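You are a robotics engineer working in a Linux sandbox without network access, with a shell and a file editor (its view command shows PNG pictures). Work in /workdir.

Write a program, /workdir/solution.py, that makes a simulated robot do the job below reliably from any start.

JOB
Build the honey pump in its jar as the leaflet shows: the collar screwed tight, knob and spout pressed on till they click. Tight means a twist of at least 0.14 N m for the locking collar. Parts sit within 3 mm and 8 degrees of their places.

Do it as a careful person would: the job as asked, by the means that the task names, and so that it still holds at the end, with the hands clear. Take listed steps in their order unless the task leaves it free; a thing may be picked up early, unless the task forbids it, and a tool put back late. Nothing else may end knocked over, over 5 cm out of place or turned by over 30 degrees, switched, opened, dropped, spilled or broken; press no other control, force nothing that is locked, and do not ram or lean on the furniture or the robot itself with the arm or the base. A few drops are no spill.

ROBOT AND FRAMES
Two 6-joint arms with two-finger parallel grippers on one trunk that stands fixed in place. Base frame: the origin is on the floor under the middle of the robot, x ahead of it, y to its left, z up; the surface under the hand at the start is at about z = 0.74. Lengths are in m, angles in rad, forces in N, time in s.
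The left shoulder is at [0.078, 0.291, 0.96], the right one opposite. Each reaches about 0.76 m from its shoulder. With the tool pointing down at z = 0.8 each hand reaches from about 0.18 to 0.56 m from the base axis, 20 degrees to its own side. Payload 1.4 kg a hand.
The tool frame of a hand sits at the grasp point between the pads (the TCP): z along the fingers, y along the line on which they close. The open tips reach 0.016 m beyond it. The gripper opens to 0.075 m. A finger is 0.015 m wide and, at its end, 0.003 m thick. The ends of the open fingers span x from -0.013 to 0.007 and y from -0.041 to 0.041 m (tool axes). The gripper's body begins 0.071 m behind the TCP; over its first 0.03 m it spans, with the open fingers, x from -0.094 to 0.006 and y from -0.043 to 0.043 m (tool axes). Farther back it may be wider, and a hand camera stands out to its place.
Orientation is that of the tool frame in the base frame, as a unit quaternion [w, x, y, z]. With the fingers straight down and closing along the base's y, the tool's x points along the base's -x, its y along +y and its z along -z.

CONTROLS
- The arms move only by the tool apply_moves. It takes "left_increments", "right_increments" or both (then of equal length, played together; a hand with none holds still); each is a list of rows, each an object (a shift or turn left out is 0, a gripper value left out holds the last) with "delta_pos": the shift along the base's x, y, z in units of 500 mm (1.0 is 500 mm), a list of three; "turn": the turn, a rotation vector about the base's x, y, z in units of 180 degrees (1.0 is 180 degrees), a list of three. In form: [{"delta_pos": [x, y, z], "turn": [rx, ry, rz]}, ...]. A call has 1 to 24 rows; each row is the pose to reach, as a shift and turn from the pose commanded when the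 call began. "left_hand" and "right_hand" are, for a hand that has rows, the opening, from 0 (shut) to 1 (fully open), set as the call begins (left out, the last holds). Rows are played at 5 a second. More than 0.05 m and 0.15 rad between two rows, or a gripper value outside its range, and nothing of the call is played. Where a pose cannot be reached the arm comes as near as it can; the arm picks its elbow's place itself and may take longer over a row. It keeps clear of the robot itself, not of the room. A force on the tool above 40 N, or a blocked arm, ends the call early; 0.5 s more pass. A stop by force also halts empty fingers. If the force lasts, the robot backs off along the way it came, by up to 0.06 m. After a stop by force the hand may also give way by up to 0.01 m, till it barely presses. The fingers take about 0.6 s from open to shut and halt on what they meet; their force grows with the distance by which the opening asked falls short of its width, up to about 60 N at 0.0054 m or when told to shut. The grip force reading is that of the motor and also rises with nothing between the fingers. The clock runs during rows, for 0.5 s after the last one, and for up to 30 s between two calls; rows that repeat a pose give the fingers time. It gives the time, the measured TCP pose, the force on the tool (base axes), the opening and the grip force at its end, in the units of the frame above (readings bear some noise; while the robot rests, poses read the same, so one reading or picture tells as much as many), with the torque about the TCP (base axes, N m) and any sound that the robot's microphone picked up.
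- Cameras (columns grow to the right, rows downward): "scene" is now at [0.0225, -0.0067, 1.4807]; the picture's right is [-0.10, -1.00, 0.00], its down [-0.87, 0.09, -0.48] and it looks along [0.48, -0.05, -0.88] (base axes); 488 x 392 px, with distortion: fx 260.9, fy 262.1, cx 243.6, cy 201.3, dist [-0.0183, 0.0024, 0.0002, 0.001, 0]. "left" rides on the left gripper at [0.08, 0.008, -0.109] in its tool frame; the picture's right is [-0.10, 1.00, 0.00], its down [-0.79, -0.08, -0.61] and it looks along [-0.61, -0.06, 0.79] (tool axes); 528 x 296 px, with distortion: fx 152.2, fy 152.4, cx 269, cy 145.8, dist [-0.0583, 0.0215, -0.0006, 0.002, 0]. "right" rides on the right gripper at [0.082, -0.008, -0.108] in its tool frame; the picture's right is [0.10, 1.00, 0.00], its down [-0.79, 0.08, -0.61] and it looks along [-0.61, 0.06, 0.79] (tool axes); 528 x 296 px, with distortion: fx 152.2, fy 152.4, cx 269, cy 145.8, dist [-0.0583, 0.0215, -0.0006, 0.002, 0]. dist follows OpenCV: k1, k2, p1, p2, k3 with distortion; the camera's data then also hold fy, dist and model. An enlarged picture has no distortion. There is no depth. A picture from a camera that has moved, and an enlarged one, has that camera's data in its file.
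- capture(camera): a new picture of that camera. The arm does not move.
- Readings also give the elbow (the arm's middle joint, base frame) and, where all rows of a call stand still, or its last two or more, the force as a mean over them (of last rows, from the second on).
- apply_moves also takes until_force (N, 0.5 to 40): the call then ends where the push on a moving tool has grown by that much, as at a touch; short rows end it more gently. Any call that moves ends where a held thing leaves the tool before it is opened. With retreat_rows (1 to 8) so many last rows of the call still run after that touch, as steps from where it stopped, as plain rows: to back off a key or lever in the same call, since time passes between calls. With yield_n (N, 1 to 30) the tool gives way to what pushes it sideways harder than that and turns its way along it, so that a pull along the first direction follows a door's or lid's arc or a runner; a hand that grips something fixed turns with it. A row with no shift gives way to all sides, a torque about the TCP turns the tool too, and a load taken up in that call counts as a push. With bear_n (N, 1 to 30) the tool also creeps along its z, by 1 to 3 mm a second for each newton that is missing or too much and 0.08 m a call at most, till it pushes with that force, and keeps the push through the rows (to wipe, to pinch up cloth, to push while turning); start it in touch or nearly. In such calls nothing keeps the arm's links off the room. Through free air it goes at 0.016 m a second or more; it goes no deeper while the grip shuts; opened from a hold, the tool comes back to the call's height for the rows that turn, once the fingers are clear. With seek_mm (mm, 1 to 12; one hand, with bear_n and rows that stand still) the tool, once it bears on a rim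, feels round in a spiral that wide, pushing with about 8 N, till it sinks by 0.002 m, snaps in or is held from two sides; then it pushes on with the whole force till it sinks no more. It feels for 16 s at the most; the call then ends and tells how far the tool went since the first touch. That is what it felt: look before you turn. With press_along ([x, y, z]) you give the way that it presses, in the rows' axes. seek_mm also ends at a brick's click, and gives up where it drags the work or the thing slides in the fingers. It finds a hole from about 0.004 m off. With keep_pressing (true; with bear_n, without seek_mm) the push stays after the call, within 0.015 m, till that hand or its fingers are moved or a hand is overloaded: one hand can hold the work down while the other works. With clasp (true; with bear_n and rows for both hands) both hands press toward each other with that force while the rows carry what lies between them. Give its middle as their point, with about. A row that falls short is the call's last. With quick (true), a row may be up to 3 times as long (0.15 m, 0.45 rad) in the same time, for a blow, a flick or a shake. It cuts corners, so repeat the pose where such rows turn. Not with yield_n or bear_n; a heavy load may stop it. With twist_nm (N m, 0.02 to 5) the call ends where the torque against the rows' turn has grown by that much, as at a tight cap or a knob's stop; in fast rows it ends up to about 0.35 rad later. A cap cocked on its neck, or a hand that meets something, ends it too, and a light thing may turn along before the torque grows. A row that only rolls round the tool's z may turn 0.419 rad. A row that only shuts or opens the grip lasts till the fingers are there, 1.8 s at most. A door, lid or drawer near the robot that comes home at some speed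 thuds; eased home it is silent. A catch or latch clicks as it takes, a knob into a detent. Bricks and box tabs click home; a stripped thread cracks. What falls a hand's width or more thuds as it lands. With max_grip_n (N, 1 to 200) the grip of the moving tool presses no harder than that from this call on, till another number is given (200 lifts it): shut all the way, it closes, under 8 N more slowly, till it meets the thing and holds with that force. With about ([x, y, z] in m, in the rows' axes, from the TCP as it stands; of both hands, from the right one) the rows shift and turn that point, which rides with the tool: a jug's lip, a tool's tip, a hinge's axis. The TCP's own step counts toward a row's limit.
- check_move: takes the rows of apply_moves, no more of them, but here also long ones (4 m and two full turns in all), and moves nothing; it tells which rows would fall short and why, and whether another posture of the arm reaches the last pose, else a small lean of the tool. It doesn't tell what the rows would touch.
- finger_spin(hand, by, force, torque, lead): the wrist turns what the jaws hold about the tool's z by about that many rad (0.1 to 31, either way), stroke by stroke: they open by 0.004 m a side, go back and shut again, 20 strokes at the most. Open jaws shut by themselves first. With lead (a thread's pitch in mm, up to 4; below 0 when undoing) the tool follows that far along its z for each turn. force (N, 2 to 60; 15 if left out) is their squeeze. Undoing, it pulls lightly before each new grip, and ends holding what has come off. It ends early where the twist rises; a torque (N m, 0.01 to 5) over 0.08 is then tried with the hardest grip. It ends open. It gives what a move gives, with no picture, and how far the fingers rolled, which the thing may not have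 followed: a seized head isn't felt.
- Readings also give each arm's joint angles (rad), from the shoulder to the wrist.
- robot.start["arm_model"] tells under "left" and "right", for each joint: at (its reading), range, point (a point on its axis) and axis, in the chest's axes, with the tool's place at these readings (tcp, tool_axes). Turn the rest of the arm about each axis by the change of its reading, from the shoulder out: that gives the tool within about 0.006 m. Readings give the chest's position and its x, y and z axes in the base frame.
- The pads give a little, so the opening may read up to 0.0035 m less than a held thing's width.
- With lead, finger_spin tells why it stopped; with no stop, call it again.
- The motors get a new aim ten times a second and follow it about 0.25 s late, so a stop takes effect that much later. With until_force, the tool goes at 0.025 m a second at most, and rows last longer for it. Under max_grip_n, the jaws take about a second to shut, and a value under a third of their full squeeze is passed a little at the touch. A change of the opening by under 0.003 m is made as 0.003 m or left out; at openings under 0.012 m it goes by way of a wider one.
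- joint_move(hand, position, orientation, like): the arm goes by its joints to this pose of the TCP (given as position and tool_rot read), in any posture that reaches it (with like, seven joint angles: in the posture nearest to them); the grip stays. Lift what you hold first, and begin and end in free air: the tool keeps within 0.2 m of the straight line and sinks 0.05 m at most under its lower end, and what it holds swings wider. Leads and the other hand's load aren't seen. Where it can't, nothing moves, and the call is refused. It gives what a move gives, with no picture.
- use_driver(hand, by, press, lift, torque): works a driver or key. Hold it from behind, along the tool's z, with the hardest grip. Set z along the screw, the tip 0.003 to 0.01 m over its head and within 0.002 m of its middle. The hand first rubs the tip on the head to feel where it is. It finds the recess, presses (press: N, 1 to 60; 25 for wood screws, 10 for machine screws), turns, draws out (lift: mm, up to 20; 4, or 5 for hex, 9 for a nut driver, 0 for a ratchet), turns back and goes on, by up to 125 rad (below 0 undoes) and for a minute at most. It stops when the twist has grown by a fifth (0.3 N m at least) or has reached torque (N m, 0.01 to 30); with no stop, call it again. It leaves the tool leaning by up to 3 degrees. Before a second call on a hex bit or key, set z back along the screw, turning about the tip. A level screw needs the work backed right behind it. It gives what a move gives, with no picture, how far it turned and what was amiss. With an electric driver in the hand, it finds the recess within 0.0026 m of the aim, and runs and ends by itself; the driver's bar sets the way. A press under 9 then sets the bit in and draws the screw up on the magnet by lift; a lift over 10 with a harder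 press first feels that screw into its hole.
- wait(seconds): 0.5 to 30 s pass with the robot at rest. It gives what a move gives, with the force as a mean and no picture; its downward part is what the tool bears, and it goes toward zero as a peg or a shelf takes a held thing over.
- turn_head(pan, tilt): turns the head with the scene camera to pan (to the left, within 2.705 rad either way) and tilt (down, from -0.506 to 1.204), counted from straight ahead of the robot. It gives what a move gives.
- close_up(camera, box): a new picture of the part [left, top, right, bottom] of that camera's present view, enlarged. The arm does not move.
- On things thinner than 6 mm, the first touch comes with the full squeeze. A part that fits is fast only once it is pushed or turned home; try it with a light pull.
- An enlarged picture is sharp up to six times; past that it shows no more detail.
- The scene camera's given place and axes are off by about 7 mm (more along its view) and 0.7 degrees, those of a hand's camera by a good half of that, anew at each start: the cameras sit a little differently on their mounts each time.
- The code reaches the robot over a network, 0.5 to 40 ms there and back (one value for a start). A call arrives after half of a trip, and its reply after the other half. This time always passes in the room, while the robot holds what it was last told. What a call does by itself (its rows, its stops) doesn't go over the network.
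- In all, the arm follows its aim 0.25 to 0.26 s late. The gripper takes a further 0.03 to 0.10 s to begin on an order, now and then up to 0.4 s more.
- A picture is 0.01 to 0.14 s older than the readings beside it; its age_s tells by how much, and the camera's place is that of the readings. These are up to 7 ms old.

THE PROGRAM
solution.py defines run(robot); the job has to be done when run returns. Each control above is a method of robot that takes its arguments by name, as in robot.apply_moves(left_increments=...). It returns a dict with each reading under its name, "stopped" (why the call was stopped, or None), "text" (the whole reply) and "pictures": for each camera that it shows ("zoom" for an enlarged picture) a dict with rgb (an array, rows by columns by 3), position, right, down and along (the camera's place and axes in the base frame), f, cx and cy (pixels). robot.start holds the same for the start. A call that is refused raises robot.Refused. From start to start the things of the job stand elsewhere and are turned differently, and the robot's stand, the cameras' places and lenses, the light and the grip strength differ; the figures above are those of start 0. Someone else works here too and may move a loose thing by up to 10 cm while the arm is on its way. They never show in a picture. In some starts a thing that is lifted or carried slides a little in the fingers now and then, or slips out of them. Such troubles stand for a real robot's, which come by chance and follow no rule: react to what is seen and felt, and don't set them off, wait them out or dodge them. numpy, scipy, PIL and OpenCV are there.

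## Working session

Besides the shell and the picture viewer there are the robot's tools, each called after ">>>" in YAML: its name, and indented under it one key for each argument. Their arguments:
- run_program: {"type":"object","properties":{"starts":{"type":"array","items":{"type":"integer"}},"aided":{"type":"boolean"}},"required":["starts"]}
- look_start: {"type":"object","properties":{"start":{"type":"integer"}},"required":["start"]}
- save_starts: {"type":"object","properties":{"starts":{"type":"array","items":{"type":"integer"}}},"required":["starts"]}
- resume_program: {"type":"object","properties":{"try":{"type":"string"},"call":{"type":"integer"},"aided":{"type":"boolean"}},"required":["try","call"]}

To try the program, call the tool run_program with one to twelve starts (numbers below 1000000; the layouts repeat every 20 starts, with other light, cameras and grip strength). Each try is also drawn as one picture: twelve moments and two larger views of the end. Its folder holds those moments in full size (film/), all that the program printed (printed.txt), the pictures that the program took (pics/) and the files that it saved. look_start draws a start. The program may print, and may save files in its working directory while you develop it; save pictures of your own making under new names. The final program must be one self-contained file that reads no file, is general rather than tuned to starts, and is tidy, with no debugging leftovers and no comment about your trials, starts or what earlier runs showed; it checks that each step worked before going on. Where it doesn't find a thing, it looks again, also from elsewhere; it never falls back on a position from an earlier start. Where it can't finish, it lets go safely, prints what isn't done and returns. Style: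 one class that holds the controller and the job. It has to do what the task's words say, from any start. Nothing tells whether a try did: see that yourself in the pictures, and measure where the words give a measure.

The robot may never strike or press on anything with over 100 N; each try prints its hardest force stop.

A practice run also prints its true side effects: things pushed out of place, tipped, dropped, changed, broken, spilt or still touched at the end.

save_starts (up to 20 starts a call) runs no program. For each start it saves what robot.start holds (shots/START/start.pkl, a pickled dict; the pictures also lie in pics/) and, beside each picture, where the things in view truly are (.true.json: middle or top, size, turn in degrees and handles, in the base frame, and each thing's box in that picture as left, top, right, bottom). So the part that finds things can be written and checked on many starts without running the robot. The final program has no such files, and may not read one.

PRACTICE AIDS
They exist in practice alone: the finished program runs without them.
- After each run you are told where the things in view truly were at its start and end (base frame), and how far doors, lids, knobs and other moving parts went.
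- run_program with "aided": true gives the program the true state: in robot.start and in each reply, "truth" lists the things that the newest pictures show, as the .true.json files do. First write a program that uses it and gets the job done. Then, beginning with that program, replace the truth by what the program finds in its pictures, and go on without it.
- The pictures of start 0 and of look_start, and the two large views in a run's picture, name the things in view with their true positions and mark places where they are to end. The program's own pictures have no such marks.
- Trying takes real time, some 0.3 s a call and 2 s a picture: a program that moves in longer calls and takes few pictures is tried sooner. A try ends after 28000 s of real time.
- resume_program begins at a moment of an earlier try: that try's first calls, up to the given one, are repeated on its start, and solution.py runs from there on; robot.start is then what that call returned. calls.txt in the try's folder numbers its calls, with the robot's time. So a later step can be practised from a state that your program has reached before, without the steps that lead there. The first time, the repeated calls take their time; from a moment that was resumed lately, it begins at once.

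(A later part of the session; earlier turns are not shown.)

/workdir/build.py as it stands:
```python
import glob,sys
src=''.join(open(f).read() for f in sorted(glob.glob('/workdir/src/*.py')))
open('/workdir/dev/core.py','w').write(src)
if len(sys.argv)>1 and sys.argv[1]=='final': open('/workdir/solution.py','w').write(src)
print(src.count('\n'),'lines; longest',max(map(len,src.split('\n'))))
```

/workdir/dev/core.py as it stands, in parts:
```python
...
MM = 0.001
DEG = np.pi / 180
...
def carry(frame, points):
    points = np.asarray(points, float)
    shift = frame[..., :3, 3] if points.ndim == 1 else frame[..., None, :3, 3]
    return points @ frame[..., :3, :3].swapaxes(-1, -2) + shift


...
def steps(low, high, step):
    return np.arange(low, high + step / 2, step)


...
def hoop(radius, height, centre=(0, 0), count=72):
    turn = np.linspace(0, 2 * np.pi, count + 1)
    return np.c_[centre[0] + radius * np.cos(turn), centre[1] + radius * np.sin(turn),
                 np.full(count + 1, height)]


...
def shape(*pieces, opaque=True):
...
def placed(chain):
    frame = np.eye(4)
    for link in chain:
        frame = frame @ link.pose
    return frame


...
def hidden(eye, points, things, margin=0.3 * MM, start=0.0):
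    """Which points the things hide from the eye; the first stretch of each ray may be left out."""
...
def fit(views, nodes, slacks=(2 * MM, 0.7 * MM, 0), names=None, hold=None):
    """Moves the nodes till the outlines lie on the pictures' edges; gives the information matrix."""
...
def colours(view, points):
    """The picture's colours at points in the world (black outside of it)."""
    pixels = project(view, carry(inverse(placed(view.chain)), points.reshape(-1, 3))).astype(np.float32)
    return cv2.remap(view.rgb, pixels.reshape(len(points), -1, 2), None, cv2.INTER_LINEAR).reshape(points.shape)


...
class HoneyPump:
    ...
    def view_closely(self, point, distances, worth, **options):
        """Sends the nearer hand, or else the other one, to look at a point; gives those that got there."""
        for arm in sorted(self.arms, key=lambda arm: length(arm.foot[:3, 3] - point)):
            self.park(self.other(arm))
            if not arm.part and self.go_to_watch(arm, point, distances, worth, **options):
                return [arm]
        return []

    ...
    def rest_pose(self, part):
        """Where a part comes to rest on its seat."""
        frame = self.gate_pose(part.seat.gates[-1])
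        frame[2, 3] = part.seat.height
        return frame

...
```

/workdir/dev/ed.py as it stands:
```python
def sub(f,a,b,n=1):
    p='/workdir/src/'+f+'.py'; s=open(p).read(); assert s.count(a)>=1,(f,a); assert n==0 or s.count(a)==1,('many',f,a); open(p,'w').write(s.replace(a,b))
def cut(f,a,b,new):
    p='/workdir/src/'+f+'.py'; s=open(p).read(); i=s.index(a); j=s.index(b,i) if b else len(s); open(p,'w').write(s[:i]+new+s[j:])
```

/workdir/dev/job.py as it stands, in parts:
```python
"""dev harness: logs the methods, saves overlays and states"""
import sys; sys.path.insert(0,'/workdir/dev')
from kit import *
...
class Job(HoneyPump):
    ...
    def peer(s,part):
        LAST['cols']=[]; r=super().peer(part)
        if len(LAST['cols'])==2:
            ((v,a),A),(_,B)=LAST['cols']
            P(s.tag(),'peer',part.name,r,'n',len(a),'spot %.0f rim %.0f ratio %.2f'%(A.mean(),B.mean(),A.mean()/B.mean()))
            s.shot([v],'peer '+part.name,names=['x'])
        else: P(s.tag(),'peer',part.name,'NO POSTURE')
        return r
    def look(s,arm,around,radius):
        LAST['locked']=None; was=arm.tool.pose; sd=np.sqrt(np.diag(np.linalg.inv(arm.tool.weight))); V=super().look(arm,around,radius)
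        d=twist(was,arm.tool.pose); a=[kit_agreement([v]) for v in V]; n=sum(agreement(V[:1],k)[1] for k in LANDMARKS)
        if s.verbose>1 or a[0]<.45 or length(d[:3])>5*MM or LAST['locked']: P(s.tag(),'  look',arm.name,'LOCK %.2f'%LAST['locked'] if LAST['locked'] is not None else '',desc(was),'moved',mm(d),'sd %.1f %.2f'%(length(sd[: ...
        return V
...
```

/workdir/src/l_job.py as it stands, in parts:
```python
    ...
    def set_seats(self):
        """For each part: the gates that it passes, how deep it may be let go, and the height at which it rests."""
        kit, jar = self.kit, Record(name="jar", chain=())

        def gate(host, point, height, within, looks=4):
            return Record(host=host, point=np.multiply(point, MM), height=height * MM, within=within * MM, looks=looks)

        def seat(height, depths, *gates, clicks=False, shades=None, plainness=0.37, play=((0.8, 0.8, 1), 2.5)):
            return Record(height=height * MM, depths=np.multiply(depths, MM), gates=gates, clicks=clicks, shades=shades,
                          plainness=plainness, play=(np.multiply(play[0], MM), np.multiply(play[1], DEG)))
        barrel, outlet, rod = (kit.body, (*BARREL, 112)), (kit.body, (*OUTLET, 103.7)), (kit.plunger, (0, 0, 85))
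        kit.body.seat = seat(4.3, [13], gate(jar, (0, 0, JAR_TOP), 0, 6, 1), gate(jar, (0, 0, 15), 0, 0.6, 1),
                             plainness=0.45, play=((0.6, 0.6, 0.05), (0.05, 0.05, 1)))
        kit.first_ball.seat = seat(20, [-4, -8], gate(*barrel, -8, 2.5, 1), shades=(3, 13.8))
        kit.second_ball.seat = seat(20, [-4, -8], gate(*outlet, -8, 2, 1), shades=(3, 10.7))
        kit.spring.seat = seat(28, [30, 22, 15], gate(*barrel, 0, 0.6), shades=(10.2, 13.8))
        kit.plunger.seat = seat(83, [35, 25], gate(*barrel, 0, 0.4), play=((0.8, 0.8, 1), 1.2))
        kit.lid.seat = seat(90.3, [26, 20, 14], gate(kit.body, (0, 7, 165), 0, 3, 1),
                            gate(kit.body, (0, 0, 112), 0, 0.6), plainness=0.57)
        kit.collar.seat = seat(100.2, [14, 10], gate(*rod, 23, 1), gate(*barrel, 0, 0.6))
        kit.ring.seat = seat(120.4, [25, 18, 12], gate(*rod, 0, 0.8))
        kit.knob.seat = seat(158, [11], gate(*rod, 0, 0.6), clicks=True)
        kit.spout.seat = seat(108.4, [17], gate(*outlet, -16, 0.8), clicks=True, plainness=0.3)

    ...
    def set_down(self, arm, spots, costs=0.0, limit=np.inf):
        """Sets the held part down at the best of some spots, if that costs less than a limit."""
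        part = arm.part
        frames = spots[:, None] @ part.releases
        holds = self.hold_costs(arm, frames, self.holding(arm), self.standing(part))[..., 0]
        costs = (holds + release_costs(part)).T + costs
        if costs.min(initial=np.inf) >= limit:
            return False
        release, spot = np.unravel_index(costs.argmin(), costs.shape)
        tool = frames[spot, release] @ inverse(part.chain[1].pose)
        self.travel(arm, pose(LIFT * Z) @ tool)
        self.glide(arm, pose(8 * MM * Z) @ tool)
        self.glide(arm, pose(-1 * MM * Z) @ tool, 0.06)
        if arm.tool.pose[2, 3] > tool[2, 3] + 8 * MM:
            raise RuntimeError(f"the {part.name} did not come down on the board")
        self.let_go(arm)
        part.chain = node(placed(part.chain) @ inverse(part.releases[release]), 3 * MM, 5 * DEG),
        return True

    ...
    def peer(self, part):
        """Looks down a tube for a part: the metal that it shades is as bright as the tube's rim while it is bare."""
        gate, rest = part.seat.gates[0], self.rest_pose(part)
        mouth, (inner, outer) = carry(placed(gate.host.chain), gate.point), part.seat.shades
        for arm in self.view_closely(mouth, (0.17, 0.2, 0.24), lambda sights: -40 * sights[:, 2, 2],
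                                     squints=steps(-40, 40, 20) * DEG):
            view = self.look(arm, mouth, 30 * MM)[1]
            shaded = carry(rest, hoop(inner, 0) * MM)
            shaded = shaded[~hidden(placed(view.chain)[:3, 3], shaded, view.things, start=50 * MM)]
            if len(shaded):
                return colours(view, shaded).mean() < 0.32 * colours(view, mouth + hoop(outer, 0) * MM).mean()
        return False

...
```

```bash
cd /workdir; export OMP_NUM_THREADS=1 OPENBLAS_NUM_THREADS=1; cat > /tmp/ed3.py <<'E'
import sys; sys.path.insert(0,'/workdir/dev')
from ed import sub, cut
cut('l_job','''        gate, rest = part.seat.gates[0], self.rest_pose(part)''','''        return False

    def seated''','''        gate, (inner, outer) = part.seat.gates[0], part.seat.shades
        mouth = carry(placed(gate.host.chain), gate.point)
        for arm in self.view_closely(mouth, (0.17, 0.2, 0.24), lambda sights: -40 * sights[:, 2, 2],
                                     squints=steps(-40, 40, 20) * DEG):
            view = self.look(arm, mouth, 30 * MM)[1]
            fit([view], gate.host.chain, np.array([1.5, 1, 0.6, 0]) * MM, [gate.host.name])
            rim = carry(placed(gate.host.chain), gate.point + hoop(outer, 0) * MM)
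            shaded = carry(self.rest_pose(part), hoop(inner, 0) * MM)
            shaded = shaded[~hidden(placed(view.chain)[:3, 3], shaded, view.things, start=50 * MM)]
            if len(shaded):
                return np.median(colours(view, shaded)) < 0.32 * colours(view, rim).mean()
''')
sub('l_job','shades=(10.2, 13.8)','shades=(10.5, 13.8)')
E
python3 /tmp/ed3.py; sed -i "s/(A.mean(),B.mean(),A.mean()\/B.mean())/(np.median(A),B.mean(),np.median(A)\/B.mean())/" dev/job.py; python3 build.py; grep -n "def peer" -A18 src/l_job.py
sed -n 8,50p runs/072_start404/log.txt | cut -c1-200; echo == 411; grep -n -B14 -A16 TROUBLE runs/072_start411/log.txt | cut -c1-200; echo == 418;  grep -n -B7 -A10 TROUBLE runs/072_start418/log.txt | cut -c1-200; echo == 405;  grep -n -B5 -A8 TROUBLE runs/072_start405/log.txt | cut -c1-200
```

```text
2237 lines; longest 120
75:    def peer(self, part):
76-        """Looks down a tube for a part: the metal that it shades is as bright as the tube's rim while it is bare."""
77-        gate, (inner, outer) = part.seat.gates[0], part.seat.shades
78-        mouth = carry(placed(gate.host.chain), gate.point)
79-        for arm in self.view_closely(mouth, (0.17, 0.2, 0.24), lambda sights: -40 * sights[:, 2, 2],
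80-                                     squints=steps(-40, 40, 20) * DEG):
81-            view = self.look(arm, mouth, 30 * MM)[1]
82-            fit([view], gate.host.chain, np.array([1.5, 1, 0.6, 0]) * MM, [gate.host.name])
83-            rim = carry(placed(gate.host.chain), gate.point + hoop(outer, 0) * MM)
84-            shaded = carry(self.rest_pose(part), hoop(inner, 0) * MM)
85-            shaded = shaded[~hidden(placed(view.chain)[:3, 3], shaded, view.things, start=50 * MM)]
86-            if len(shaded):
87-                return np.median(colours(view, shaded)) < 0.32 * colours(view, rim).mean()
88-        return False
89-
90-    def seated(self, part, hands=()):
91-        """Whether the cameras show a part on its seat.
92-
93-        One that clicks may stand a little proud before that, and afterwards the click vouches for its place.
[37] DONE find_parts t=36
== state find_parts at call 37
   scene agreement 0.80
[45] confirm body left 0.16 agree 0.55 1.2/0 [ 0.  -0.3 -0.7  0.1 -0.  -0. ]
[45] plan body left [20.03  3.86] w 24.5 tilt 47 head 24  at [136.5 224.5   5.2] [-105.4  -36.3 -105.4] 5s
[51]   look left LOCK 0.23 tilt 47 head 23 moved [-0.   0.1 -0.1  0.   0.  -0. ] sd 3.3 0.97 kit 0.06 0.03 n 25 [-0.34  1.14  0.95  0.37  0.53 -0.89]
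[51] confirm body left 0.03 agree 0.30 1.3/-0 [-0.  -0.1  0.  -0.   0.   0. ]
[54]   line_up 1 [1.7 0.4 1.3] -> [-0.1  0.4  1.3]
[56]   grasp 24.5 -> [24.1 23.9] 52N
[60]   look left LOCK 0.08 tilt 45 head 25 moved [-1.5 -1.1 -1.3  0.2 -0.1  0. ] sd 4.2 1.02 kit 0.03 0.04 n 9 [-0.29  1.33  0.54  0.61  0.51 -0.85]
[61] measure body slip [ 0.5 -1.5  2.3 -2.7 -2.5  1.7] at [133.1 228.   32.5] [44.6 35.9] agree [0.72 0.5 ]
[65] TROUBLE install_body RuntimeError('the body did not come down on the board') set_down < bring < install
[70]    route left 0.022 True 2.2s [-0.35  0.84  1.58 -0.08  0.28 -0.68] [0.8  0.06 1.55 1.38 0.   0.  ] [20. 30.]
   scene agreement 0.80
[79]   look left LOCK 0.33 tilt 9 head 33 moved [ 5.6  1.5  0.8 -0.8  0.4  0. ] sd 6.1 0.97 kit 0.33 0.28 n 35 [ 0.8   0.06  1.55  1.37  0.   -0.01]
[80] measure body slip [  1.8   0.6   1.2   0.2 -10.4   0.5] at [-297.   563.2  296.8] [35.4 39.2] agree [0.64 0.64]
[86] set_down True [ 27.8 158.4  17.2] [-91.  -51.3 -91.1] (np.float64(inf),)
[91] confirm body left 0.38 agree 0.61 131.6/-0 [ 2.   4.7  0.2 -0.2 -0.3 -0.5]
[91] plan body left [9.4 1.1] w 24.5 tilt 17 head -58  at [ 32.  156.2  19.2] [-91.4 -51.8 -91.4] 4s
[96] confirm body left 0.16 agree 0.60 133.4/0 [ 0.  -0.3 -1.9  0.  -0.   0. ]
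[101]   line_up 3 [ 1.2 -1.9  1.8] -> [-0.1 -0.3 -0.1]
[103]   grasp 24.5 -> [24.1 23.9] 52N
[108] measure body slip [ 1.7 -0.4  2.1 -1.9 -0.6 -0.7] at [ 26.4 156.6  49.3] [28.6 49.7] agree [0.69 0.61]
[114] set_down True [ 22.  169.2   1.1] [ -0.4  -0.8 120.5] (np.float64(inf),)
[119] confirm body left 0.12 agree 0.70 187.5/-90 [-0.  -0.8 -1.1  0.8  0.   1.1]
[119] plan body right [2.57 0.92] w 31.6 tilt 45 head 92  at [ 22.7 169.6   0. ] [  0.   -0.  121.5] 0s
[125] confirm body right 0.27 agree 0.65 187.5/-90 [-0.  -0.  -0.   0.   0.  -0.1]
[129]   grasp 31.6 -> [31.9 31.7] 53N
[134] measure body slip [-2.4  0.5  0.9  0.   0.4 -0.2] at [ 19.4 165.   32.8] [1.2 1.5] agree [0.67 0.67]
   scene agreement 0.77
[138] put body right tilt 45 head -30 13.0 cost 1.4
[147] measure body slip [ 1.4 -0.8 -0.1 -2.3 -0.1 -2.2] at [ -7.3   2.9 108.3] [ 0.9 -0.9] agree [0.73 0.65 0.77]
[155] measure body slip [-0.  -0.  -0.1 -0.1  0.1 -0.1] at [ 0.6  4.  80. ] [-0.1 -0.8] agree [0.71 0.69 0.74]
[164]   line_up 8 [-0.3  3.4 -1.2] -> [-0.7 -0.1  0.1]
[166]   in, offset [-0.  -0.5 -9.2] helpers 1
[174] watch body 0.64 [ 0.2 -0.3  4.3] [-0.   0.   0.2] [0.61 0.63 0.71]
[174] DONE install_body t=268
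== state body at call 174
   scene agreement 0.72
[183] confirm first ball right 0.54 agree 0.95  [-0.2  0.2 -0.4  0.   0.   0. ]
[183] plan first ball right [2.35 0.87] w 16.0 tilt 38 head 60  at [-125.2  115.2   13.6] [0. 0. 1.] 0s
[188] confirm first ball right 0.56 agree 0.95  [ 0.1 -0.1 -0.1  0.   0.   0. ]
[191]   line_up 2 [ 3.1 -1.7  1. ] -> [-1.  -1.1 -0.7]
== 411
191-[671]   glide 3.0 [-3.5 -2.1  1.5] F [-1.1, -0.3, 2.4] [-0.01, 0.03, -0.04]
192-[672]   shove 28 True [-3.  -2.2  2.2] [-0.2  0.7  0.2] F [2.4, -0.4, 4.7]
193-[673]   glide 3.0 [-3.  -1.9  2.1] F [0.1, 0.1, 4.0] [0.01, 0.03, -0.03]
194-[674]   shove 31 True [-3.4 -1.5  1.7] [0.  0.9 0.3] F [-2.1, -1.1, 3.8]
195-[675]   glide 3.0 [-3.  -2.2  1.3] F [-4.6, -0.9, 1.4] [0.02, -0.04, 0.0]
196-[676]   shove 31 True [-3.9 -2.3  1.5] [-0.2  1.2  0.2] F [-0.9, -0.8, 2.3]
197-[677]   glide 3.0 [-2.5 -3.3  1.4] F [1.2, 0.9, 3.3] [0.0, 0.0, 0.0]
198-[678]   shove 31 True [-3.1 -3.1  1.6] [ 0.3  1.  -0.4] F [1.1, -0.1, 4.1]
199-[679]   glide 3.0 [-3.1 -2.4  0.8] F [-2.7, -1.0, 1.0] [0.01, -0.03, 0.0]
200-[680]   shove 31 True [-2.6 -2.3  1.1] [-0.4  1.4 -0. ] F [1.9, -0.7, 5.7]
201-[681]   glide 3.0 [-2.5 -3.8  1.2] F [-3.1, -2.1, 2.1] [0.06, -0.02, 0.01]
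202-[682]   shove 31 True [-2.9 -3.2  1.2] [ 0.1  1.3 -0.3] F [-2.3, -0.5, 5.2]
203-[684] !! ['heard: thud'] 
204-[691] watch knob 0.12 nowhere [0.11 0.23 0.02]
205:[691] TROUBLE install_knob RuntimeError('the knob is not home') leave < install
206-   scene agreement 0.83
207-[702] watch knob 0.00 nowhere [0.01 0.  ]
208-[727] survey 8 knob 1.97 56.2/-29 | spou 0.32 2.2/0
209-[731] confirm knob right 0.77 agree 0.70 55.9/-29 [   0.     0.2   -0.    -0.    -0.  -142.2]
210-[731] plan knob right [3.09 0.97] w 38.0 tilt 23 head 53  at [-135.9  -25.1    0. ] [-0. -0.  1.] 0s
211-[736] confirm knob right 0.58 agree 0.58 56.1/-29 [ 0.1  0.1  0.   0.  -0.   0.1]
212-[738]   line_up 1 [-2.5  0.2 -1.5] -> [ 0.1 -0.1 -1.5]
213-[741]   grasp 38.0 -> [37.2 36.6] 54N
214-[746] measure knob slip [-1.2  0.2  2.2  0.2  2.9 -0.1] at [-134.   -24.7   45. ] [0.9 2.6] agree [0.83 0.72]
215-   scene agreement 0.78
216-[750] put knob right tilt 26 head 1 11.0 cost 1.4
217-[758] measure knob slip [ 0.5 -0.4 -1.  -1.5  0.1  0.7] at [ -0.8  19.5 193.5] [ 0.1 -1.3] agree [0.76 0.59 0.89] host [ 0.5 20.5 83.5] [-0. -0.  1.]
218-[766]   line_up 7 [-0.8 -0.6 -2.8] -> [-0.4  0.2  0.6]
219-[772] measure knob slip [ 0.2  0.  -0.5  0.3  0.6 -0.2] at [ -0.7  20.  174.3] [0.5 0.6] agree [0.76 0.62 0.75] host [ 0.3 20.5 83.6] [-0.01  0.    1.  ]
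220-[776]   line_up 4 [-0.4 -0.8  0.7] -> [0.5 0.3 0.3]
221-[781] measure knob slip [ 0.  -0.   0.  -0.3 -0.4  0.1] at [  0.2  21.1 174.1] [-0.6 -0.5] agree [0.74 0.61 0.78] host [ 0.2 20.3 84. ] [-0.  0.  1.]
== 418
150-[597] DONE tighten_collar t=800
151-== state tighten_collar at call 597
152-   scene agreement 0.84
153-[605] confirm ring right 0.70 agree 0.73 1.3/0 [  0.2   0.5  -0.    0.   -0.  -55. ]
154-[605] plan ring right [10.17  5.2 ] w 23.6 tilt 23 head -95  at [ -69.  -284.2   -3. ] [ 0. -0. -1.] 18s
155-[610] confirm ring right 0.57 agree 0.72 1.3/0 [ 0.  -0.1  0.  -0.   0.   0. ]
156-[616]   line_up 4 [-0.3  6.1 15.5] -> [ 0.   6.1 16.3]
157:[616] TROUBLE install_ring RuntimeError('the right hand has met something') line_up < close_in < pick < bring < install
158-   scene agreement 0.85
159-[627] confirm ring right 0.53 agree 0.44 1.3/0 [ -0.    0.   11.  109.6 142.8   0. ]
160-[627] plan ring right [17.19  8.2 ] w 23.6 tilt 22 head -95  at [ -69.  -284.2  -14. ] [ 0. -0.  1.] 19s
161-[627] plan_drag ('right', 'tilt 18 head -14', array([-28., -28.,   0.])) 4s
162-[633]   line_up 1 [ 0.3  0.2 17.5] -> [-0.7 -0.3  0.1]
163-[636]   glide 2.0 [0.9 1.5 0.2] F [0.9, -0.6, 1.7] [-0.04, -0.02, -0.03]
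164-[662] survey 8 ring 1.04 42.3/0 | knob 0.97 1.7/-7 | spou 0.54 2.7/0
165-[666] confirm ring right 0.43 agree 0.50 42.2/0 [  0.9  -0.3   0.    0.    0.  139.2]
166-[666] plan ring right [3.36 1.28] w 23.6 tilt 30 head -30  at [-100.8 -310.8  -14. ] [-0.  0.  1.] 1s
167-[671] confirm ring right 0.57 agree 0.71 41.6/0 [-0.2  0.6 -0.  -0.   0.   0.1]
== 405
99-[359] measure lid slip [-0.1  0.6 -1.7 -0.2 -0.6 -0.8] at [  34.4 -175.5   40.4] [-0.6  0.5] agree [0.7  0.78]
100-[364] set_down True [-135.1  -54.5    1. ] [ 0.4 -0.2 -0. ] (np.float64(inf),)
101-[370] confirm lid left 0.43 agree 0.84 209.0/0 [-1.6 -1.3 -1.  -0.4  0.2 -0.3]
102-[370] plan lid left [4.59 0.8 ] w 48.8 tilt 53 head -0  at [-136.7  -55.7    0. ] [ 0.  -0.  -0.4] 0s
103-[375] confirm lid left -0.10 agree 0.14  GONE
104:[375] TROUBLE install_lid RuntimeError('the lid was not where it had been') pick < bring < install
105-   scene agreement 0.83
106-[404] survey 9 lid 1.26 192.5/0 | coll 0.55 2.0/-0 | ring 1.06 1.2/0 | knob 1.95 0.7/0 | spou 0.74 3.3/0
107-[408] confirm lid left 0.38 agree 0.80 192.6/0 [ 0.1  0.1  0.   0.  -0.  -0.1]
108-[408] plan lid left [9.1  3.84] w 48.8 tilt 53 head 0  at [-107.6  -45.6    0. ] [ 0.  -0.   0.4] 1s
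109-[413] confirm lid left 0.29 agree 0.79 192.5/0 [ 0.  -0.1 -0.   0.   0.   0. ]
110-[417]   grasp 48.8 -> [49.7 49.1] 56N
111-[422] measure lid slip [-0.5 -0.3 -0.4  0.3 -0.3  0.4] at [-109.8  -45.6   41.9] [ 0.1 -0.4] agree [0.84 0.92]
112-   scene agreement 0.80
```

```bash
cd /workdir; sed -n 160,192p runs/072_start411/log.txt | cut -c1-200; sed -n 221,240p runs/072_start411/log.txt | cut -c1-200; ls runs/072_start411/s | sed -n '/06[0-9][0-9]/p' | tr '\n' ' '
```

```text
== state ring at call 585
   scene agreement 0.82
[594] confirm knob right 0.57 agree 0.44 3.0/-2 [ 0.   0.4 -0.4  2.1 -3.5 45.6]
[594] plan knob right [3.52 1.37] w 38.0 tilt 16 head -104  at [-186.    -1.4   -6.2] [0.31 0.32 0.89] 0s
[599] confirm knob right 0.50 agree 0.44 3.3/1 [-0.1 -0.4 -0.3 -2.9  1.7  0.1]
[602]   line_up 1 [-1.9  0.2  0.3] -> [0.4 0.3 0.4]
[604]   grasp 38.0 -> [38.1 37.5] 55N
[609] measure knob slip [ 0.   0.4  4.4 -0.3 -4.4  0. ] at [-182.2   -0.3   34.6] [15.8 18.9] agree [0.55 0.65]
   scene agreement 0.86
[613] put knob right tilt 11 head 29 11.0 cost 2.6
[613]    route right 0.022 False 2.1s [ 0.68  0.64  1.75  1.03 -0.14  0.39] [ 0.42  0.74  0.84  1.38  0.03 -0.15] [16. 24.]
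[613]    route right 0.008 True 0.2s [ 0.68  0.64  1.75  1.03 -0.14  0.39] [ 0.42  0.74  0.84  1.38  0.03 -0.15] [16. 24.]
[622] measure knob slip [ 0.   1.6 -0.1  5.8  0.4 -1.1] at [  1.6  18.3 194.3] [-2.8  5.4] agree [0.54 0.22 0.57] host [ 0.1 20.5 83.3] [-0. -0.  1.]
[629]   line_up 6 [ 0.4 -0.5  1. ] -> [-0.1  0.4 -0.5]
[635] measure knob slip [ 1.   0.5 -2.   3.   1.3 -0.7] at [ -1.7  19.2 174.2] [-0.1  3.3] agree [0.5  0.27 0.49] host [ 0.7 20.3 81.6] [-0.01 -0.    1.  ]
[637]   line_up 2 [-1.9 -1.1  2.6] -> [-0.4  0.1  0.2]
[643] measure knob slip [-0.2 -1.4 -1.1 -2.7  3.2  1.1] at [ -0.8  18.7 172.3] [ 4.1 -0.7] agree [0.48 0.19 0.65] host [ 0.4 20.5 83.8] [0.   0.02 1.  ]
[649]   line_up 6 [-1.3 -3.1 -1.4] -> [0.5 1.5 4.6]
[655] measure knob slip [ 0.4  2.1  1.2  4.1 -4.  -0.7] at [  1.7  24.4 178. ] [-6.4  1. ] agree [0.52 0.29 0.38] host [ 0.8 20.5 83.3] [-0.01 -0.    1.  ]
[658]   line_up 3 [1.3 4.2 4.7] -> [ 0.1 -0.   0.4]
[660]   in, offset [-2.9 -1.6 -8.7] helpers 1
[661]   glide 3.0 [-2.7 -1.9  1.7] F [-1.3, -0.6, 4.1] [0.04, -0.02, 0.03]
[662]   shove 13 True [-2.9 -2.   1.8] [-0.1  0.7  0. ] F [-2.5, -0.6, 2.5]
[663]   glide 3.0 [-2.7 -2.1  1.9] F [0.1, -0.3, 2.5] [0.02, 0.02, 0.01]
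[664]   shove 16 True [-2.9 -2.2  1.6] [-0.1  0.5  0.2] F [-0.7, -0.2, 3.1]
[665]   glide 3.0 [-2.9 -2.1  2. ] F [0.8, -0.3, 3.6] [0.05, 0.0, -0.01]
[666]   shove 19 True [-3.1 -2.2  2.1] [-0.1  0.5  0.2] F [2.9, 0.4, 5.4]
[667]   glide 3.0 [-3.2 -2.3  2. ] F [1.7, 0.4, 5.3] [0.02, 0.02, 0.01]
[668]   shove 22 True [-3.2 -2.4  1.7] [-0.1  0.5  0.3] F [-2.0, -0.3, 3.9]
[669]   glide 3.0 [-3.2 -2.4  1.7] F [-1.3, -0.9, 3.1] [0.05, 0.04, -0.01]
[670]   shove 25 True [-3.4 -2.4  1.4] [-0.1  0.5  0.3] F [-0.7, -0.7, 3.2]
[671]   glide 3.0 [-3.5 -2.1  1.5] F [-1.1, -0.3, 2.4] [-0.01, 0.03, -0.04]
[672]   shove 28 True [-3.  -2.2  2.2] [-0.2  0.7  0.2] F [2.4, -0.4, 4.7]
[781] measure knob slip [ 0.  -0.   0.  -0.3 -0.4  0.1] at [  0.2  21.1 174.1] [-0.6 -0.5] agree [0.74 0.61 0.78] host [ 0.2 20.3 84. ] [-0.  0.  1.]
[783]   in, offset [ 1.  -0.5 -8.7] helpers 1
[784]   glide 3.0 [1.3 0.2 1.9] F [0.2, -0.2, 4.8] [0.0, 0.05, 0.01]
[785]   shove 13 True [1.4 0.4 1.8] [ 0.2 -0.4 -0. ] F [-0.3, 0.0, 6.0]
[786]   glide 3.0 [1.5 0.1 1.5] F [-2.4, -0.3, 6.4] [0.01, 0.03, -0.02]
[787]   shove 16 True [ 1.5 -0.3  1.3] [-0.2 -0.4 -0.2] F [-2.4, -1.4, 5.6]
[788]   glide 3.0 [ 1.5 -0.3  1.3] F [-1.4, -0.4, 5.8] [-0.01, 0.07, -0.01]
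[789] !! ['heard: snap'] 
[789]   shove 19 True [-0.  -0.5  0. ] [-0.2 -0.  -0.1] F [0.2, 0.0, 6.5]
[798] watch knob 0.72 [  0.2  20.3 158.1] [ 0.04 -0.01  1.  ] [0.76 0.65 0.77]
[798] DONE install_knob t=1006
== state knob at call 798
   scene agreement 0.82
[807] confirm spout right 0.26 agree 0.62 2.2/0 [-0.2  0.  -0.2  0.   1.1  0.3]
[807] plan spout right [6.26 1.08] w 25.0 tilt 45 head 24  at [-77.5  59.3  15.6] [-64.8 -99.7  76.3] 12s
[812] confirm spout right 0.21 agree 0.69 1.9/0 [-0.2  0.  -0.   0.  -0.1 -0. ]
[815]   line_up 2 [2.7 1.2 1.4] -> [-0.9 -0.6 -0.1]
[817]   line_up 1 [-1.9 -0.5 -0.4] -> [ 0.4 -0.  -0.1]
[819]   grasp 25.0 -> [24.  23.4] 53N
[824] measure spout slip [ 0.3  0.4  0.8 -0.1 -2.8 -1.9] at [-81.   57.6  58.9] [-49.2 -24. ] agree [0.67 0.  ]
0609.jpg 0622.jpg 0635.jpg 0643.jpg 0655.jpg 0691.jpg 
```

```bash
cd /workdir; python3 - <<'E'
import cv2,numpy as np
ims=[cv2.imread(f'runs/072_start411/s/{n:04d}.jpg') for n in (594,599,609,622,635,655)]
W=max(i.shape[1] for i in ims); ims[0]=np.hstack([ims[0],ims.pop(1)]); W=max(i.shape[1] for i in ims)
cv2.imwrite('/tmp/a.png',np.vstack([np.pad(i,((0,0),(0,W-i.shape[1]),(0,0))) for i in ims]))
E
ls runs/072_start411/pics | sed -n '/^0*6[0-5][0-9]/p' | tr '\n' ' '
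```

```text
600_zoom.json 600_zoom.png 601_zoom.json 601_zoom.png 602_zoom.json 602_zoom.png 603_zoom.json 603_zoom.png 604_zoom.json 604_zoom.png 605_zoom.json 605_zoom.png 609_right.json 609_right.png 610_zoom.json 610_zoom.png 611_left.json 611_left.png 612_zoom.json 612_zoom.png 613_zoom.json 613_zoom.png 619_right.json 619_right.png 620_zoom.json 620_zoom.png 621_left.json 621_left.png 622_zoom.json 622_zoom.png 623_zoom.json 623_zoom.png 629_right.json 629_right.png 630_zoom.json 630_zoom.png 631_left.json 631_left.png 632_zoom.json 632_zoom.png 633_zoom.json 633_zoom.png 634_zoom.json 634_zoom.png 635_zoom.json 635_zoom.png 636_zoom.json 636_zoom.png 637_zoom.json 637_zoom.png 642_right.json 642_right.png 643_zoom.json 643_zoom.png 647_right.json 647_right.png 648_zoom.json 648_zoom.png 656_right.json 656_right.png 657_zoom.json 657_zoom.png 658_zoom.json 658_zoom.png 659_zoom.json 659_zoom.png 
```

View /tmp/a.png

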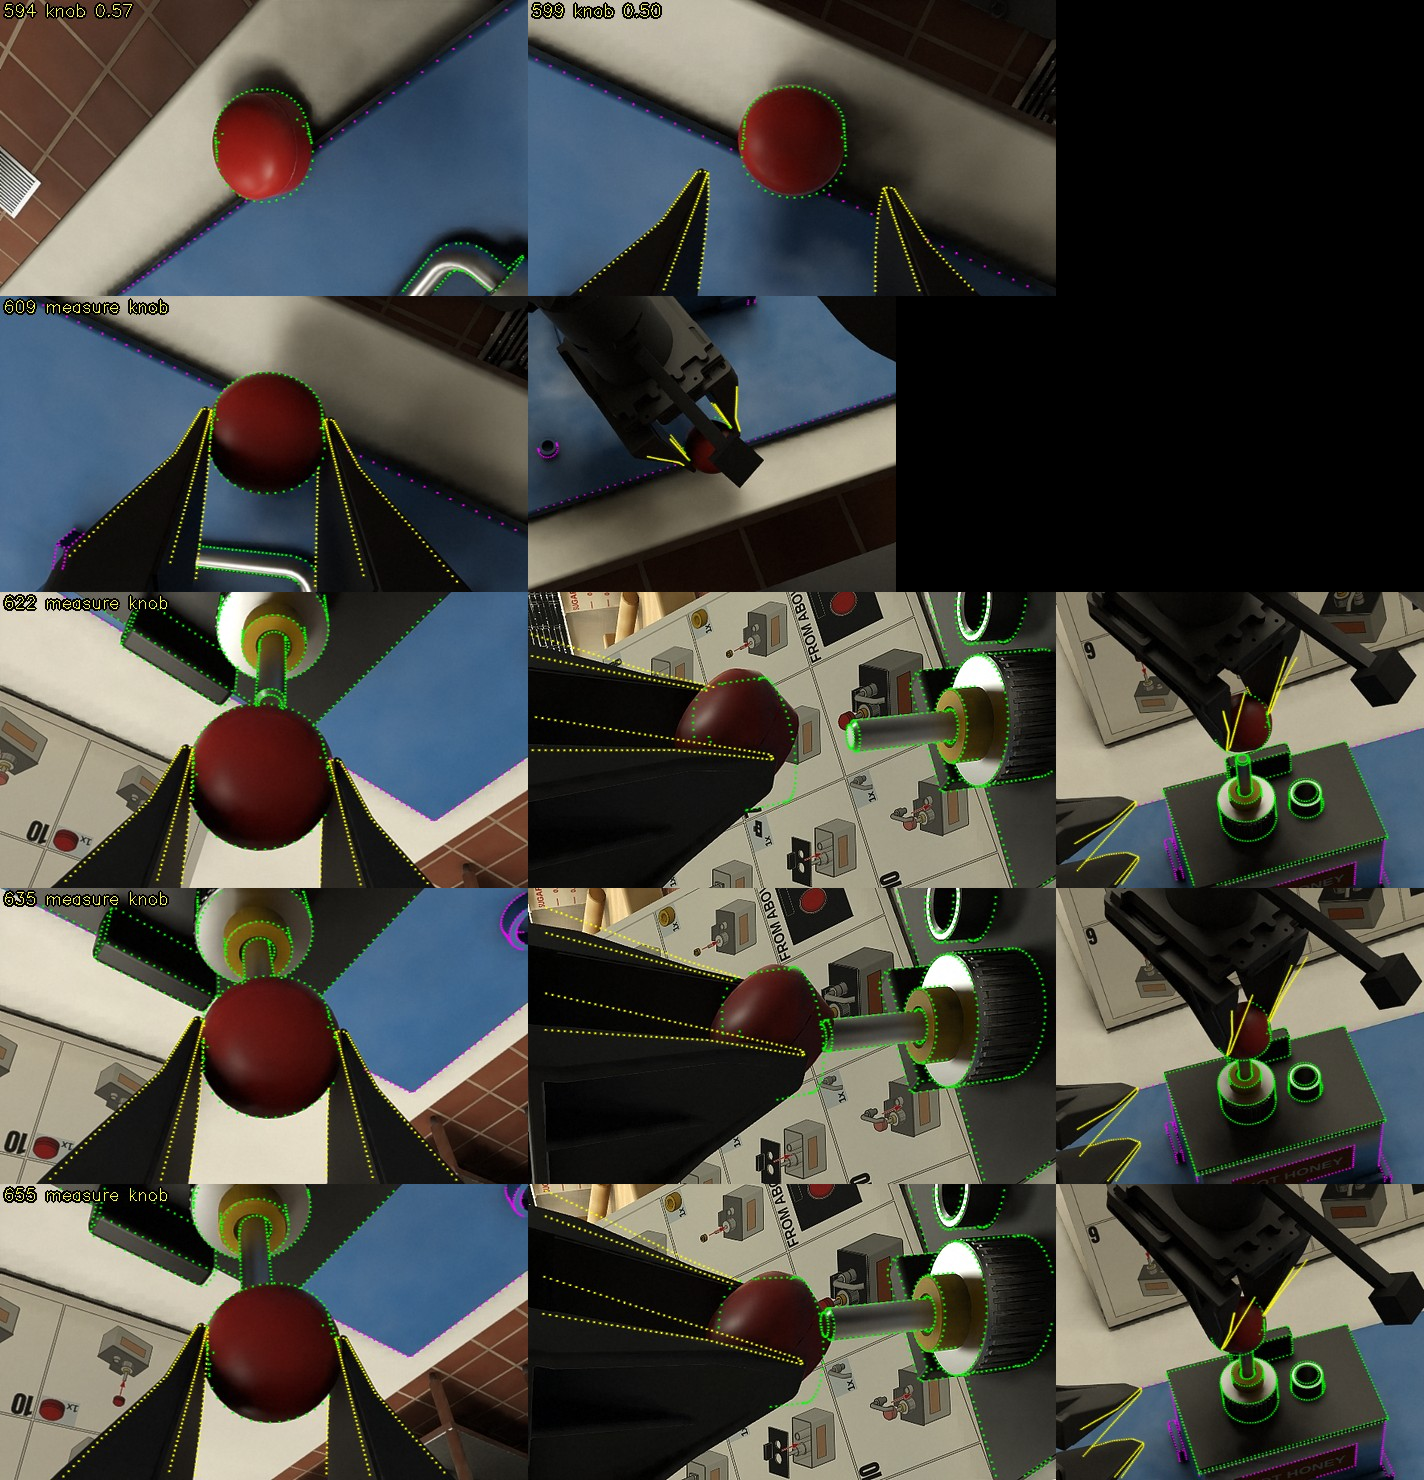

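```bash
cd /workdir; for d in runs/06[3-9]_* runs/07*; do s=${d##*start}; [ -f $d/log.txt ] || continue; l=$(grep -m1 "plan knob" $d/log.txt | sed 's/.*at //'); a=$(awk '/put knob/{f=1} f&&/measure knob/{print; exit}' $d/log.txt | sed 's/.*slip//; s/host.*//'); [ -n "$l" ] && echo "$((s%20)) ${d#runs/} $l $a"; done | sort -n | cut -c1-190
```

```text
0 068_start1000 [106.9 -35.1   0. ] [-0. -0.  1.] 14s  [-0.5  0.1  1.1  0.7 -0.6 -0.4] at [  3.9  16.5 194.1] [-0.8  0.6] agree [0.61 0.64 0.51] 
0 070_start200 [108.2 -33.1   0. ] [-0. -0.  1.] 0s  [-1.7 -0.2  3.  -0.4  0.7  0.3] at [ -3.7  19.6 186.6] [1.6 1.1] agree [0.65 0.71 0.64] 
0 072_start400 [108.4 -34.3   0. ] [0. 0. 1.] 0s  [-2.3  1.   4.  -0.3 -1.7  0.2] at [  3.9  22.  192.8] [ 0.  -1.6] agree [0.58 0.64 0.  ] 
1 070_start201 [-172.9   44.2   -2.8] [-0.67  0.05  0.74] 0s  [ 0.6  0.  -1.1 -0.2 -1.2  0.1] at [ -2.1  21.1 192.8] [-1.3 -0.7] agree [0.58 0.67 0.77] 
1 072_start401 [-173.1   44.2   -2.9] [-0.65  0.06  0.76] 0s  [ 0.5 -0.1 -0.7 -0.4 -0.9  0.3] at [ -2.5  21.4 198.2] [-1.2 -1. ] agree [0.7  0.58 0.76] 
2 067_start1002 [-174.3   17.9   -4. ] [-0.54 -0.05  0.84] 0s  [-2.3 -0.1  5.4 -1.3 11.9  1.5] at [  4.2  18.  189.5] [10.1 -5. ] agree [0.62 0.8  0.79] 
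2 068_start1002 [-174.6   18.    -4.1] [-0.53 -0.04  0.85] 0s  [ 1.8  0.2 -3.3 -0.3 -0.1  0.3] at [ -0.1  20.5 194.7] [-0.8 -0.3] agree [0.64 0.66 0.92] 
2 071_start302 [-173.7   17.2   -3.2] [-0.67  0.08  0.74] 0s  [ 1.8 -0.3 -3.6  0.2 -1.5 -0.1] at [ -4.1  19.6 196.8] [-1.6 -0.6] agree [0.62 0.63 0.82] 
3 067_start1003 [ -47.8 -256.9    0. ] [ 0. -0.  1.] 0s  [ 1.8  0.  -2.9  0.1 -3.5 -0. ] at [ -2.6  18.5 196.7] [-3.2 -0.5] agree [0.61 0.64 0.58] 
3 067_start43 [ -48.1 -257.1    0. ] [-0.  0.  1.] 0s  [ 0.8 -0.1 -1.3 -0.6 -0.8  0.3] at [ -1.3  17.8 194.8] [-0.5 -0.8] agree [0.7  0.68 0.03] 
3 068_start1003 [ -47.8 -256.8    0. ] [0. 0. 1.] 0s  [ 0.6 -0.3 -0.7 -1.  -1.7  0.5] at [ -1.7  22.2 193. ] [-1.4 -1.3] agree [0.65 0.68 0.74] 
3 071_start303 [ -48.1 -256.9    0. ] [ 0. -0.  1.] 0s  [ 1.1 -0.5 -1.5 -2.2 -1.8  1. ] at [ -2.2  20.7 193.4] [-0.7 -2.4] agree [0.65 0.75 0.71] 
3 072_start403 [ -47.8 -257.3    0. ] [-0. -0.  1.] 0s  [ 0.9 -0.2 -1.2 -1.1 -2.6  0.5] at [  0.2  19.2 195.8] [-2.3 -1.8] agree [0.67 0.73 0.79] 
4 070_start204 [-144.5   38.2    0. ] [-0. -0.  1.] 0s  [ 1.5 -0.3 -2.6 -1.  -3.2  0.4] at [  1.7  20.4 195.8] [-1.9 -3.5] agree [0.66 0.7  0.86] 
4 072_start404 [-144.4   38.3    0. ] [-0.  0.  1.] 0s  [ 1.2  0.2 -1.1  0.2 -4.6 -0.1] at [ -0.1  18.6 195.7] [-2.7 -3.8] agree [0.6  0.73 0.77] 
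5 068_start3005 [-80.3  70.3   0. ] [0. 0. 1.] 0s  [-0.4  0.4  0.   1.   0.3 -0.9] at [ -4.3  22.  191.6] [1.8 0.3] agree [0.59 0.65 0.92] 
5 071_start305 [-158.4   66.2    0. ] [-0.  0.  1.] 0s  [-0.2 -0.1 -0.2 -0.6 -2.5  0.4] at [ -4.  18. 192.] [-2.   1.5] agree [0.57 0.68 0.88] 
5 072_start405 [-158.3   65.9    0. ] [-0.  0.  1.] 0s  [-0.6  0.   1.2  0.6 -1.6 -0.5] at [ -0.4  17.9 193.1] [-0.6  1.7] agree [0.64 0.59 0.8 ] 
6 067_start3006 [-138.9   62.9    0. ] [0. 0. 1.] 0s  [ 0.7  0.  -0.8 -0.5 -3.   0.3] at [ -0.2  19.4 195.4] [-2.2 -2.2] agree [0.65 0.75 0.88] 
6 067_start46 [-139.3   62.6    0. ] [0. 0. 1.] 0s  [ 0.2 -0.1 -0.4 -0.8 -1.2  0.5] at [ -0.7  21.3 193. ] [-0.7 -1.5] agree [0.66 0.74 0.  ] 
6 070_start206 [-139.6   62.7    0. ] [-0. -0.  1.] 0s  [ 2.1  0.2 -3.1  0.6 -4.  -0.2] at [ -1.7  15.9 195.7] [-4.1 -1.3] agree [0.61 0.69 0.86] 
6 071_start306 [-139.7   62.8    0. ] [-0. -0.  1.] 0s  [ 1.7 -0.1 -3.  -0.4 -1.6  0.1] at [  0.8  15.9 196.8] [-1.4 -1.2] agree [0.61 0.68 0.87] 
7 068_start147 [109.2 -38.8  -0. ] [0. 0. 1.] 0s  [ 0.8 -0.2 -1.7 -0.2  0.6  0.1] at [ -8.7  18.1 187.3] [ 1.5 -0.7] agree [0.74 0.66 0.  ] 
7 071_start307 [109.2 -38.4   0. ] [-0. -0.  1.] 0s  [-1.2  0.4  2.2 -1.6 -3.3  1.1] at [  5.4  20.  195. ] [-3.6 -1.1] agree [0.69 0.66 0.99] 
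8 068_start148 [117.1 -11.1  -4.3] [ 0.5  -0.    0.87] 0s  [-0.7  1.9  0.8 -0.5 -2.9  0.8] at [ -4.8  22.  193.8] [ 1.4 -2.5] agree [0.58 0.63 0.76] 
8 070_start208 [117.3 -11.2  -4.9] [ 0.48 -0.01  0.88] 0s  [ 0.3  0.4 -2.   1.3 -6.7 -1.5] at [  3.1  21.6 193.7] [-5.3  4.4] agree [0.49 0.64 0.  ] 
8 071_start308 [116.6 -11.1  -3.3] [0.53 0.05 0.85] 0s  [ 0.3  0.6 -0.4 -0.1 -2.1  0.1] at [ -1.1  23.  192. ] [-0.5 -2.1] agree [0.63 0.73 0.73] 
9 068_start149 [129.5 -48.6 -14. ] [0. 0. 1.] 11s  [ 0.2 -0.1  0.6 -1.2 -4.5  0.2] at [ -1.   19.5 189.3] [-0.7 -4.1] agree [0.57 0.75 0.87] 
9 071_start309 [130.  -48.3 -14. ] [-0. -0.  1.] 14s  [ 1.   0.2 -1.2  1.1 -2.5 -0.7] at [ -6.6  15.  185.4] [-1.4 -0.8] agree [0.67 0.83 0.77] 
10 068_start150 [  30.1 -128.9    0. ] [-0.  0.  1.] 0s  [-0.7 -0.   1.6 -1.8 -2.3  1.2] at [ -1.   20.9 193.4] [-2.1 -2.7] agree [0.69 0.6  0.87] 
10 071_start310 [  30.1 -128.6    0. ] [ 0. -0.  1.] 0s  [-0.5 -0.1  1.1 -1.7 -1.8  1.1] at [  0.8  23.1 188.5] [-1.4 -2.1] agree [0.66 0.6  0.93] 
11 070_start211 [-179.9    0.2   -5.1] [-0.44  0.08  0.89] 0s  [ 1.6 -0.5 -2.2 -1.4  0.8  1.1] at [ -3.7  19.7 193.4] [-0.  -1.7] agree [0.65 0.67 0.9 ] 
11 072_start411 [-186.    -1.4   -6.2] [0.31 0.32 0.89] 0s  [ 0.   1.6 -0.1  5.8  0.4 -1.1] at [  1.6  18.3 194.3] [-2.8  5.4] agree [0.54 0.22 0.57] 
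12 068_start152 [ -18.  -255.3    0. ] [0. 0. 1.] 0s  [ 0.1 -0.1  0.3 -0.8 -1.2  0.6] at [ -0.9  19.4 196.3] [-1.4 -1.2] agree [0.72 0.63 0.64] 
12 071_start312 [ -17.9 -255.2    0. ] [-0. -0.  1.] 0s  [ 0.3 -0.2 -0.4 -0.6 -0.5  0.5] at [ -3.   22.  197.8] [-0.9 -1.3] agree [0.75 0.58 0.74] 
13 070_start213 [-181.2   56.9   -6.5] [-0.44  0.02  0.9 ] 0s  [ 1.2 -0.  -1.2 -0.3 -4.3  0.2] at [  1.3  21.9 194.8] [-4.3 -0.1] agree [0.6  0.65 0.74] 
13 072_start413 [-181.2   57.1   -6.7] [-0.45  0.02  0.9 ] 0s  [ 1.  -0.4 -1.1 -1.2 -2.3  0.5] at [ -0.5  21.6 194.9] [-1.9 -0.6] agree [0.66 0.57 0.76] 
14 067_start3034 [-128.1 -318.1    8.9] [-0.  0. -1.] 14s  [ 1.2  0.6  0.1  0.3  0.4 -0.4] at [  0.7  19.9 196.9] [ 0.3 -0.2] agree [0.67 0.65 0.81] 
14 068_start154 [-128.2 -318.     8.9] [-0.  0. -1.] 12s  [ 2.7  0.2 -4.2 -0.1 -0.6  0.4] at [ -4.3  19.6 190.7] [-0.3 -1.1] agree [0.58 0.34 0.  ] 
14 070_start214 [-128.4 -318.2    8.9] [ 0. -0. -1.] 13s  [ 0.1  0.1  0.1  0.2  1.4 -0.3] at [ -3.1  22.2 192.2] [ 0.8 -1.4] agree [0.69 0.69 0.86] 
14 071_start314 [-127.6 -319.     8.9] [-0. -0. -1.] 15s  [ 0.3 -0.1 -0.5 -0.2  0.3  0.6] at [ -1.9  20.  189.3] [1.5 0.2] agree [0.61 0.63 0.43] 
15 070_start215 [ -71.1 -161.     0. ] [-0. -0.  1.] 0s  [-0.5  0.1  1.2  0.3  0.2 -0.4] at [ -0.7  24.1 194. ] [-0.2  0.3] agree [0.65 0.73 0.93] 
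15 071_start315 [ -71.  -160.8    0. ] [ 0. -0.  1.] 0s  [ 1.6  0.1 -2.7 -0.4 -0.8  0.3] at [ -5.1  24.3 186.2] [-0.2 -0.8] agree [0.64 0.79 0.92] 
16 068_start156 [ -81.1 -114.4    0. ] [-0.  0.  1.] 0s  [-0.5 -0.5  1.4 -1.5 -0.9  0.7] at [ -0.1  19.5 191.7] [-0.6 -1.7] agree [0.68 0.6  0.76] 
16 071_start316 [ -81.3 -114.3    0. ] [0. 0. 1.] 0s  [ 0.5 -0.2  0.3 -0.6 -0.8  0.3] at [ -0.6  20.8 194.1] [-0.5 -0.6] agree [0.72 0.61 0.88] 
16 072_start416 [ -81.4 -114.5    0. ] [ 0. -0.  1.] 0s  [-0.  -0.3  0.8 -1.3 -2.8  0.7] at [  2.1  21.6 192.9] [-2.3 -2.1] agree [0.58 0.63 0.83] 
17 068_start157 [-143.6   48.6    0. ] [0. 0. 1.] 0s  [ 0.2  0.4 -0.3  0.4 -2.1 -0.3] at [ -1.6  23.2 196. ] [-2.2  0.2] agree [0.65 0.64 0.87] 
17 070_start217 [-143.5   48.6    0. ] [0. 0. 1.] 0s  [ 0.   0.2  0.   0.1  0.2 -0.1] at [ -3.9  22.8 192.9] [ 0.2 -0.2] agree [0.63 0.68 0.92] 
17 072_start417 [-143.5   48.4    0. ] [-0. -0.  1.] 0s  [ 0.3  0.6 -0.2  0.7 -2.5 -0.6] at [ -3.3  22.  194. ] [-2.4  0.4] agree [0.64 0.6  0.89] 
18 070_start218 [ 117.6 -148.8   -4.1] [0.56 0.06 0.83] 0s  [ 1.7  0.1 -1.1 -0.2 -2.6  0.4] at [ -2.   18.3 188.8] [-2.2 -0.2] agree [0.65 0.59 0.  ] 
18 072_start418 [ 117.7 -149.3   -3.9] [0.56 0.05 0.83] 0s  [ 1.1  1.4 -2.2  0.6 -2.1 -1.1] at [ -6.3  20.8 189.4] [-1.1  1.5] agree [0.66 0.62 0.  ] 
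19 070_start219 [-173.3 -267.    -3.1] [-0.51 -0.22  0.83] 0s  [-0.5 -0.   1.2  0.3  2.  -0.3] at [  4.2  18.6 189.2] [ 0.2 -2. ] agree [0.67 0.63 0.76] 
19 072_start419 [-173.7 -266.8   -3.6] [-0.5  -0.21  0.84] 0s  [ 3.   0.1 -6.1  0.1  2.2 -0.1] at [ -5.7  30.3 190.5] [ 1.4 -2.8] agree [0.57 0.69 0.7 ] 
```

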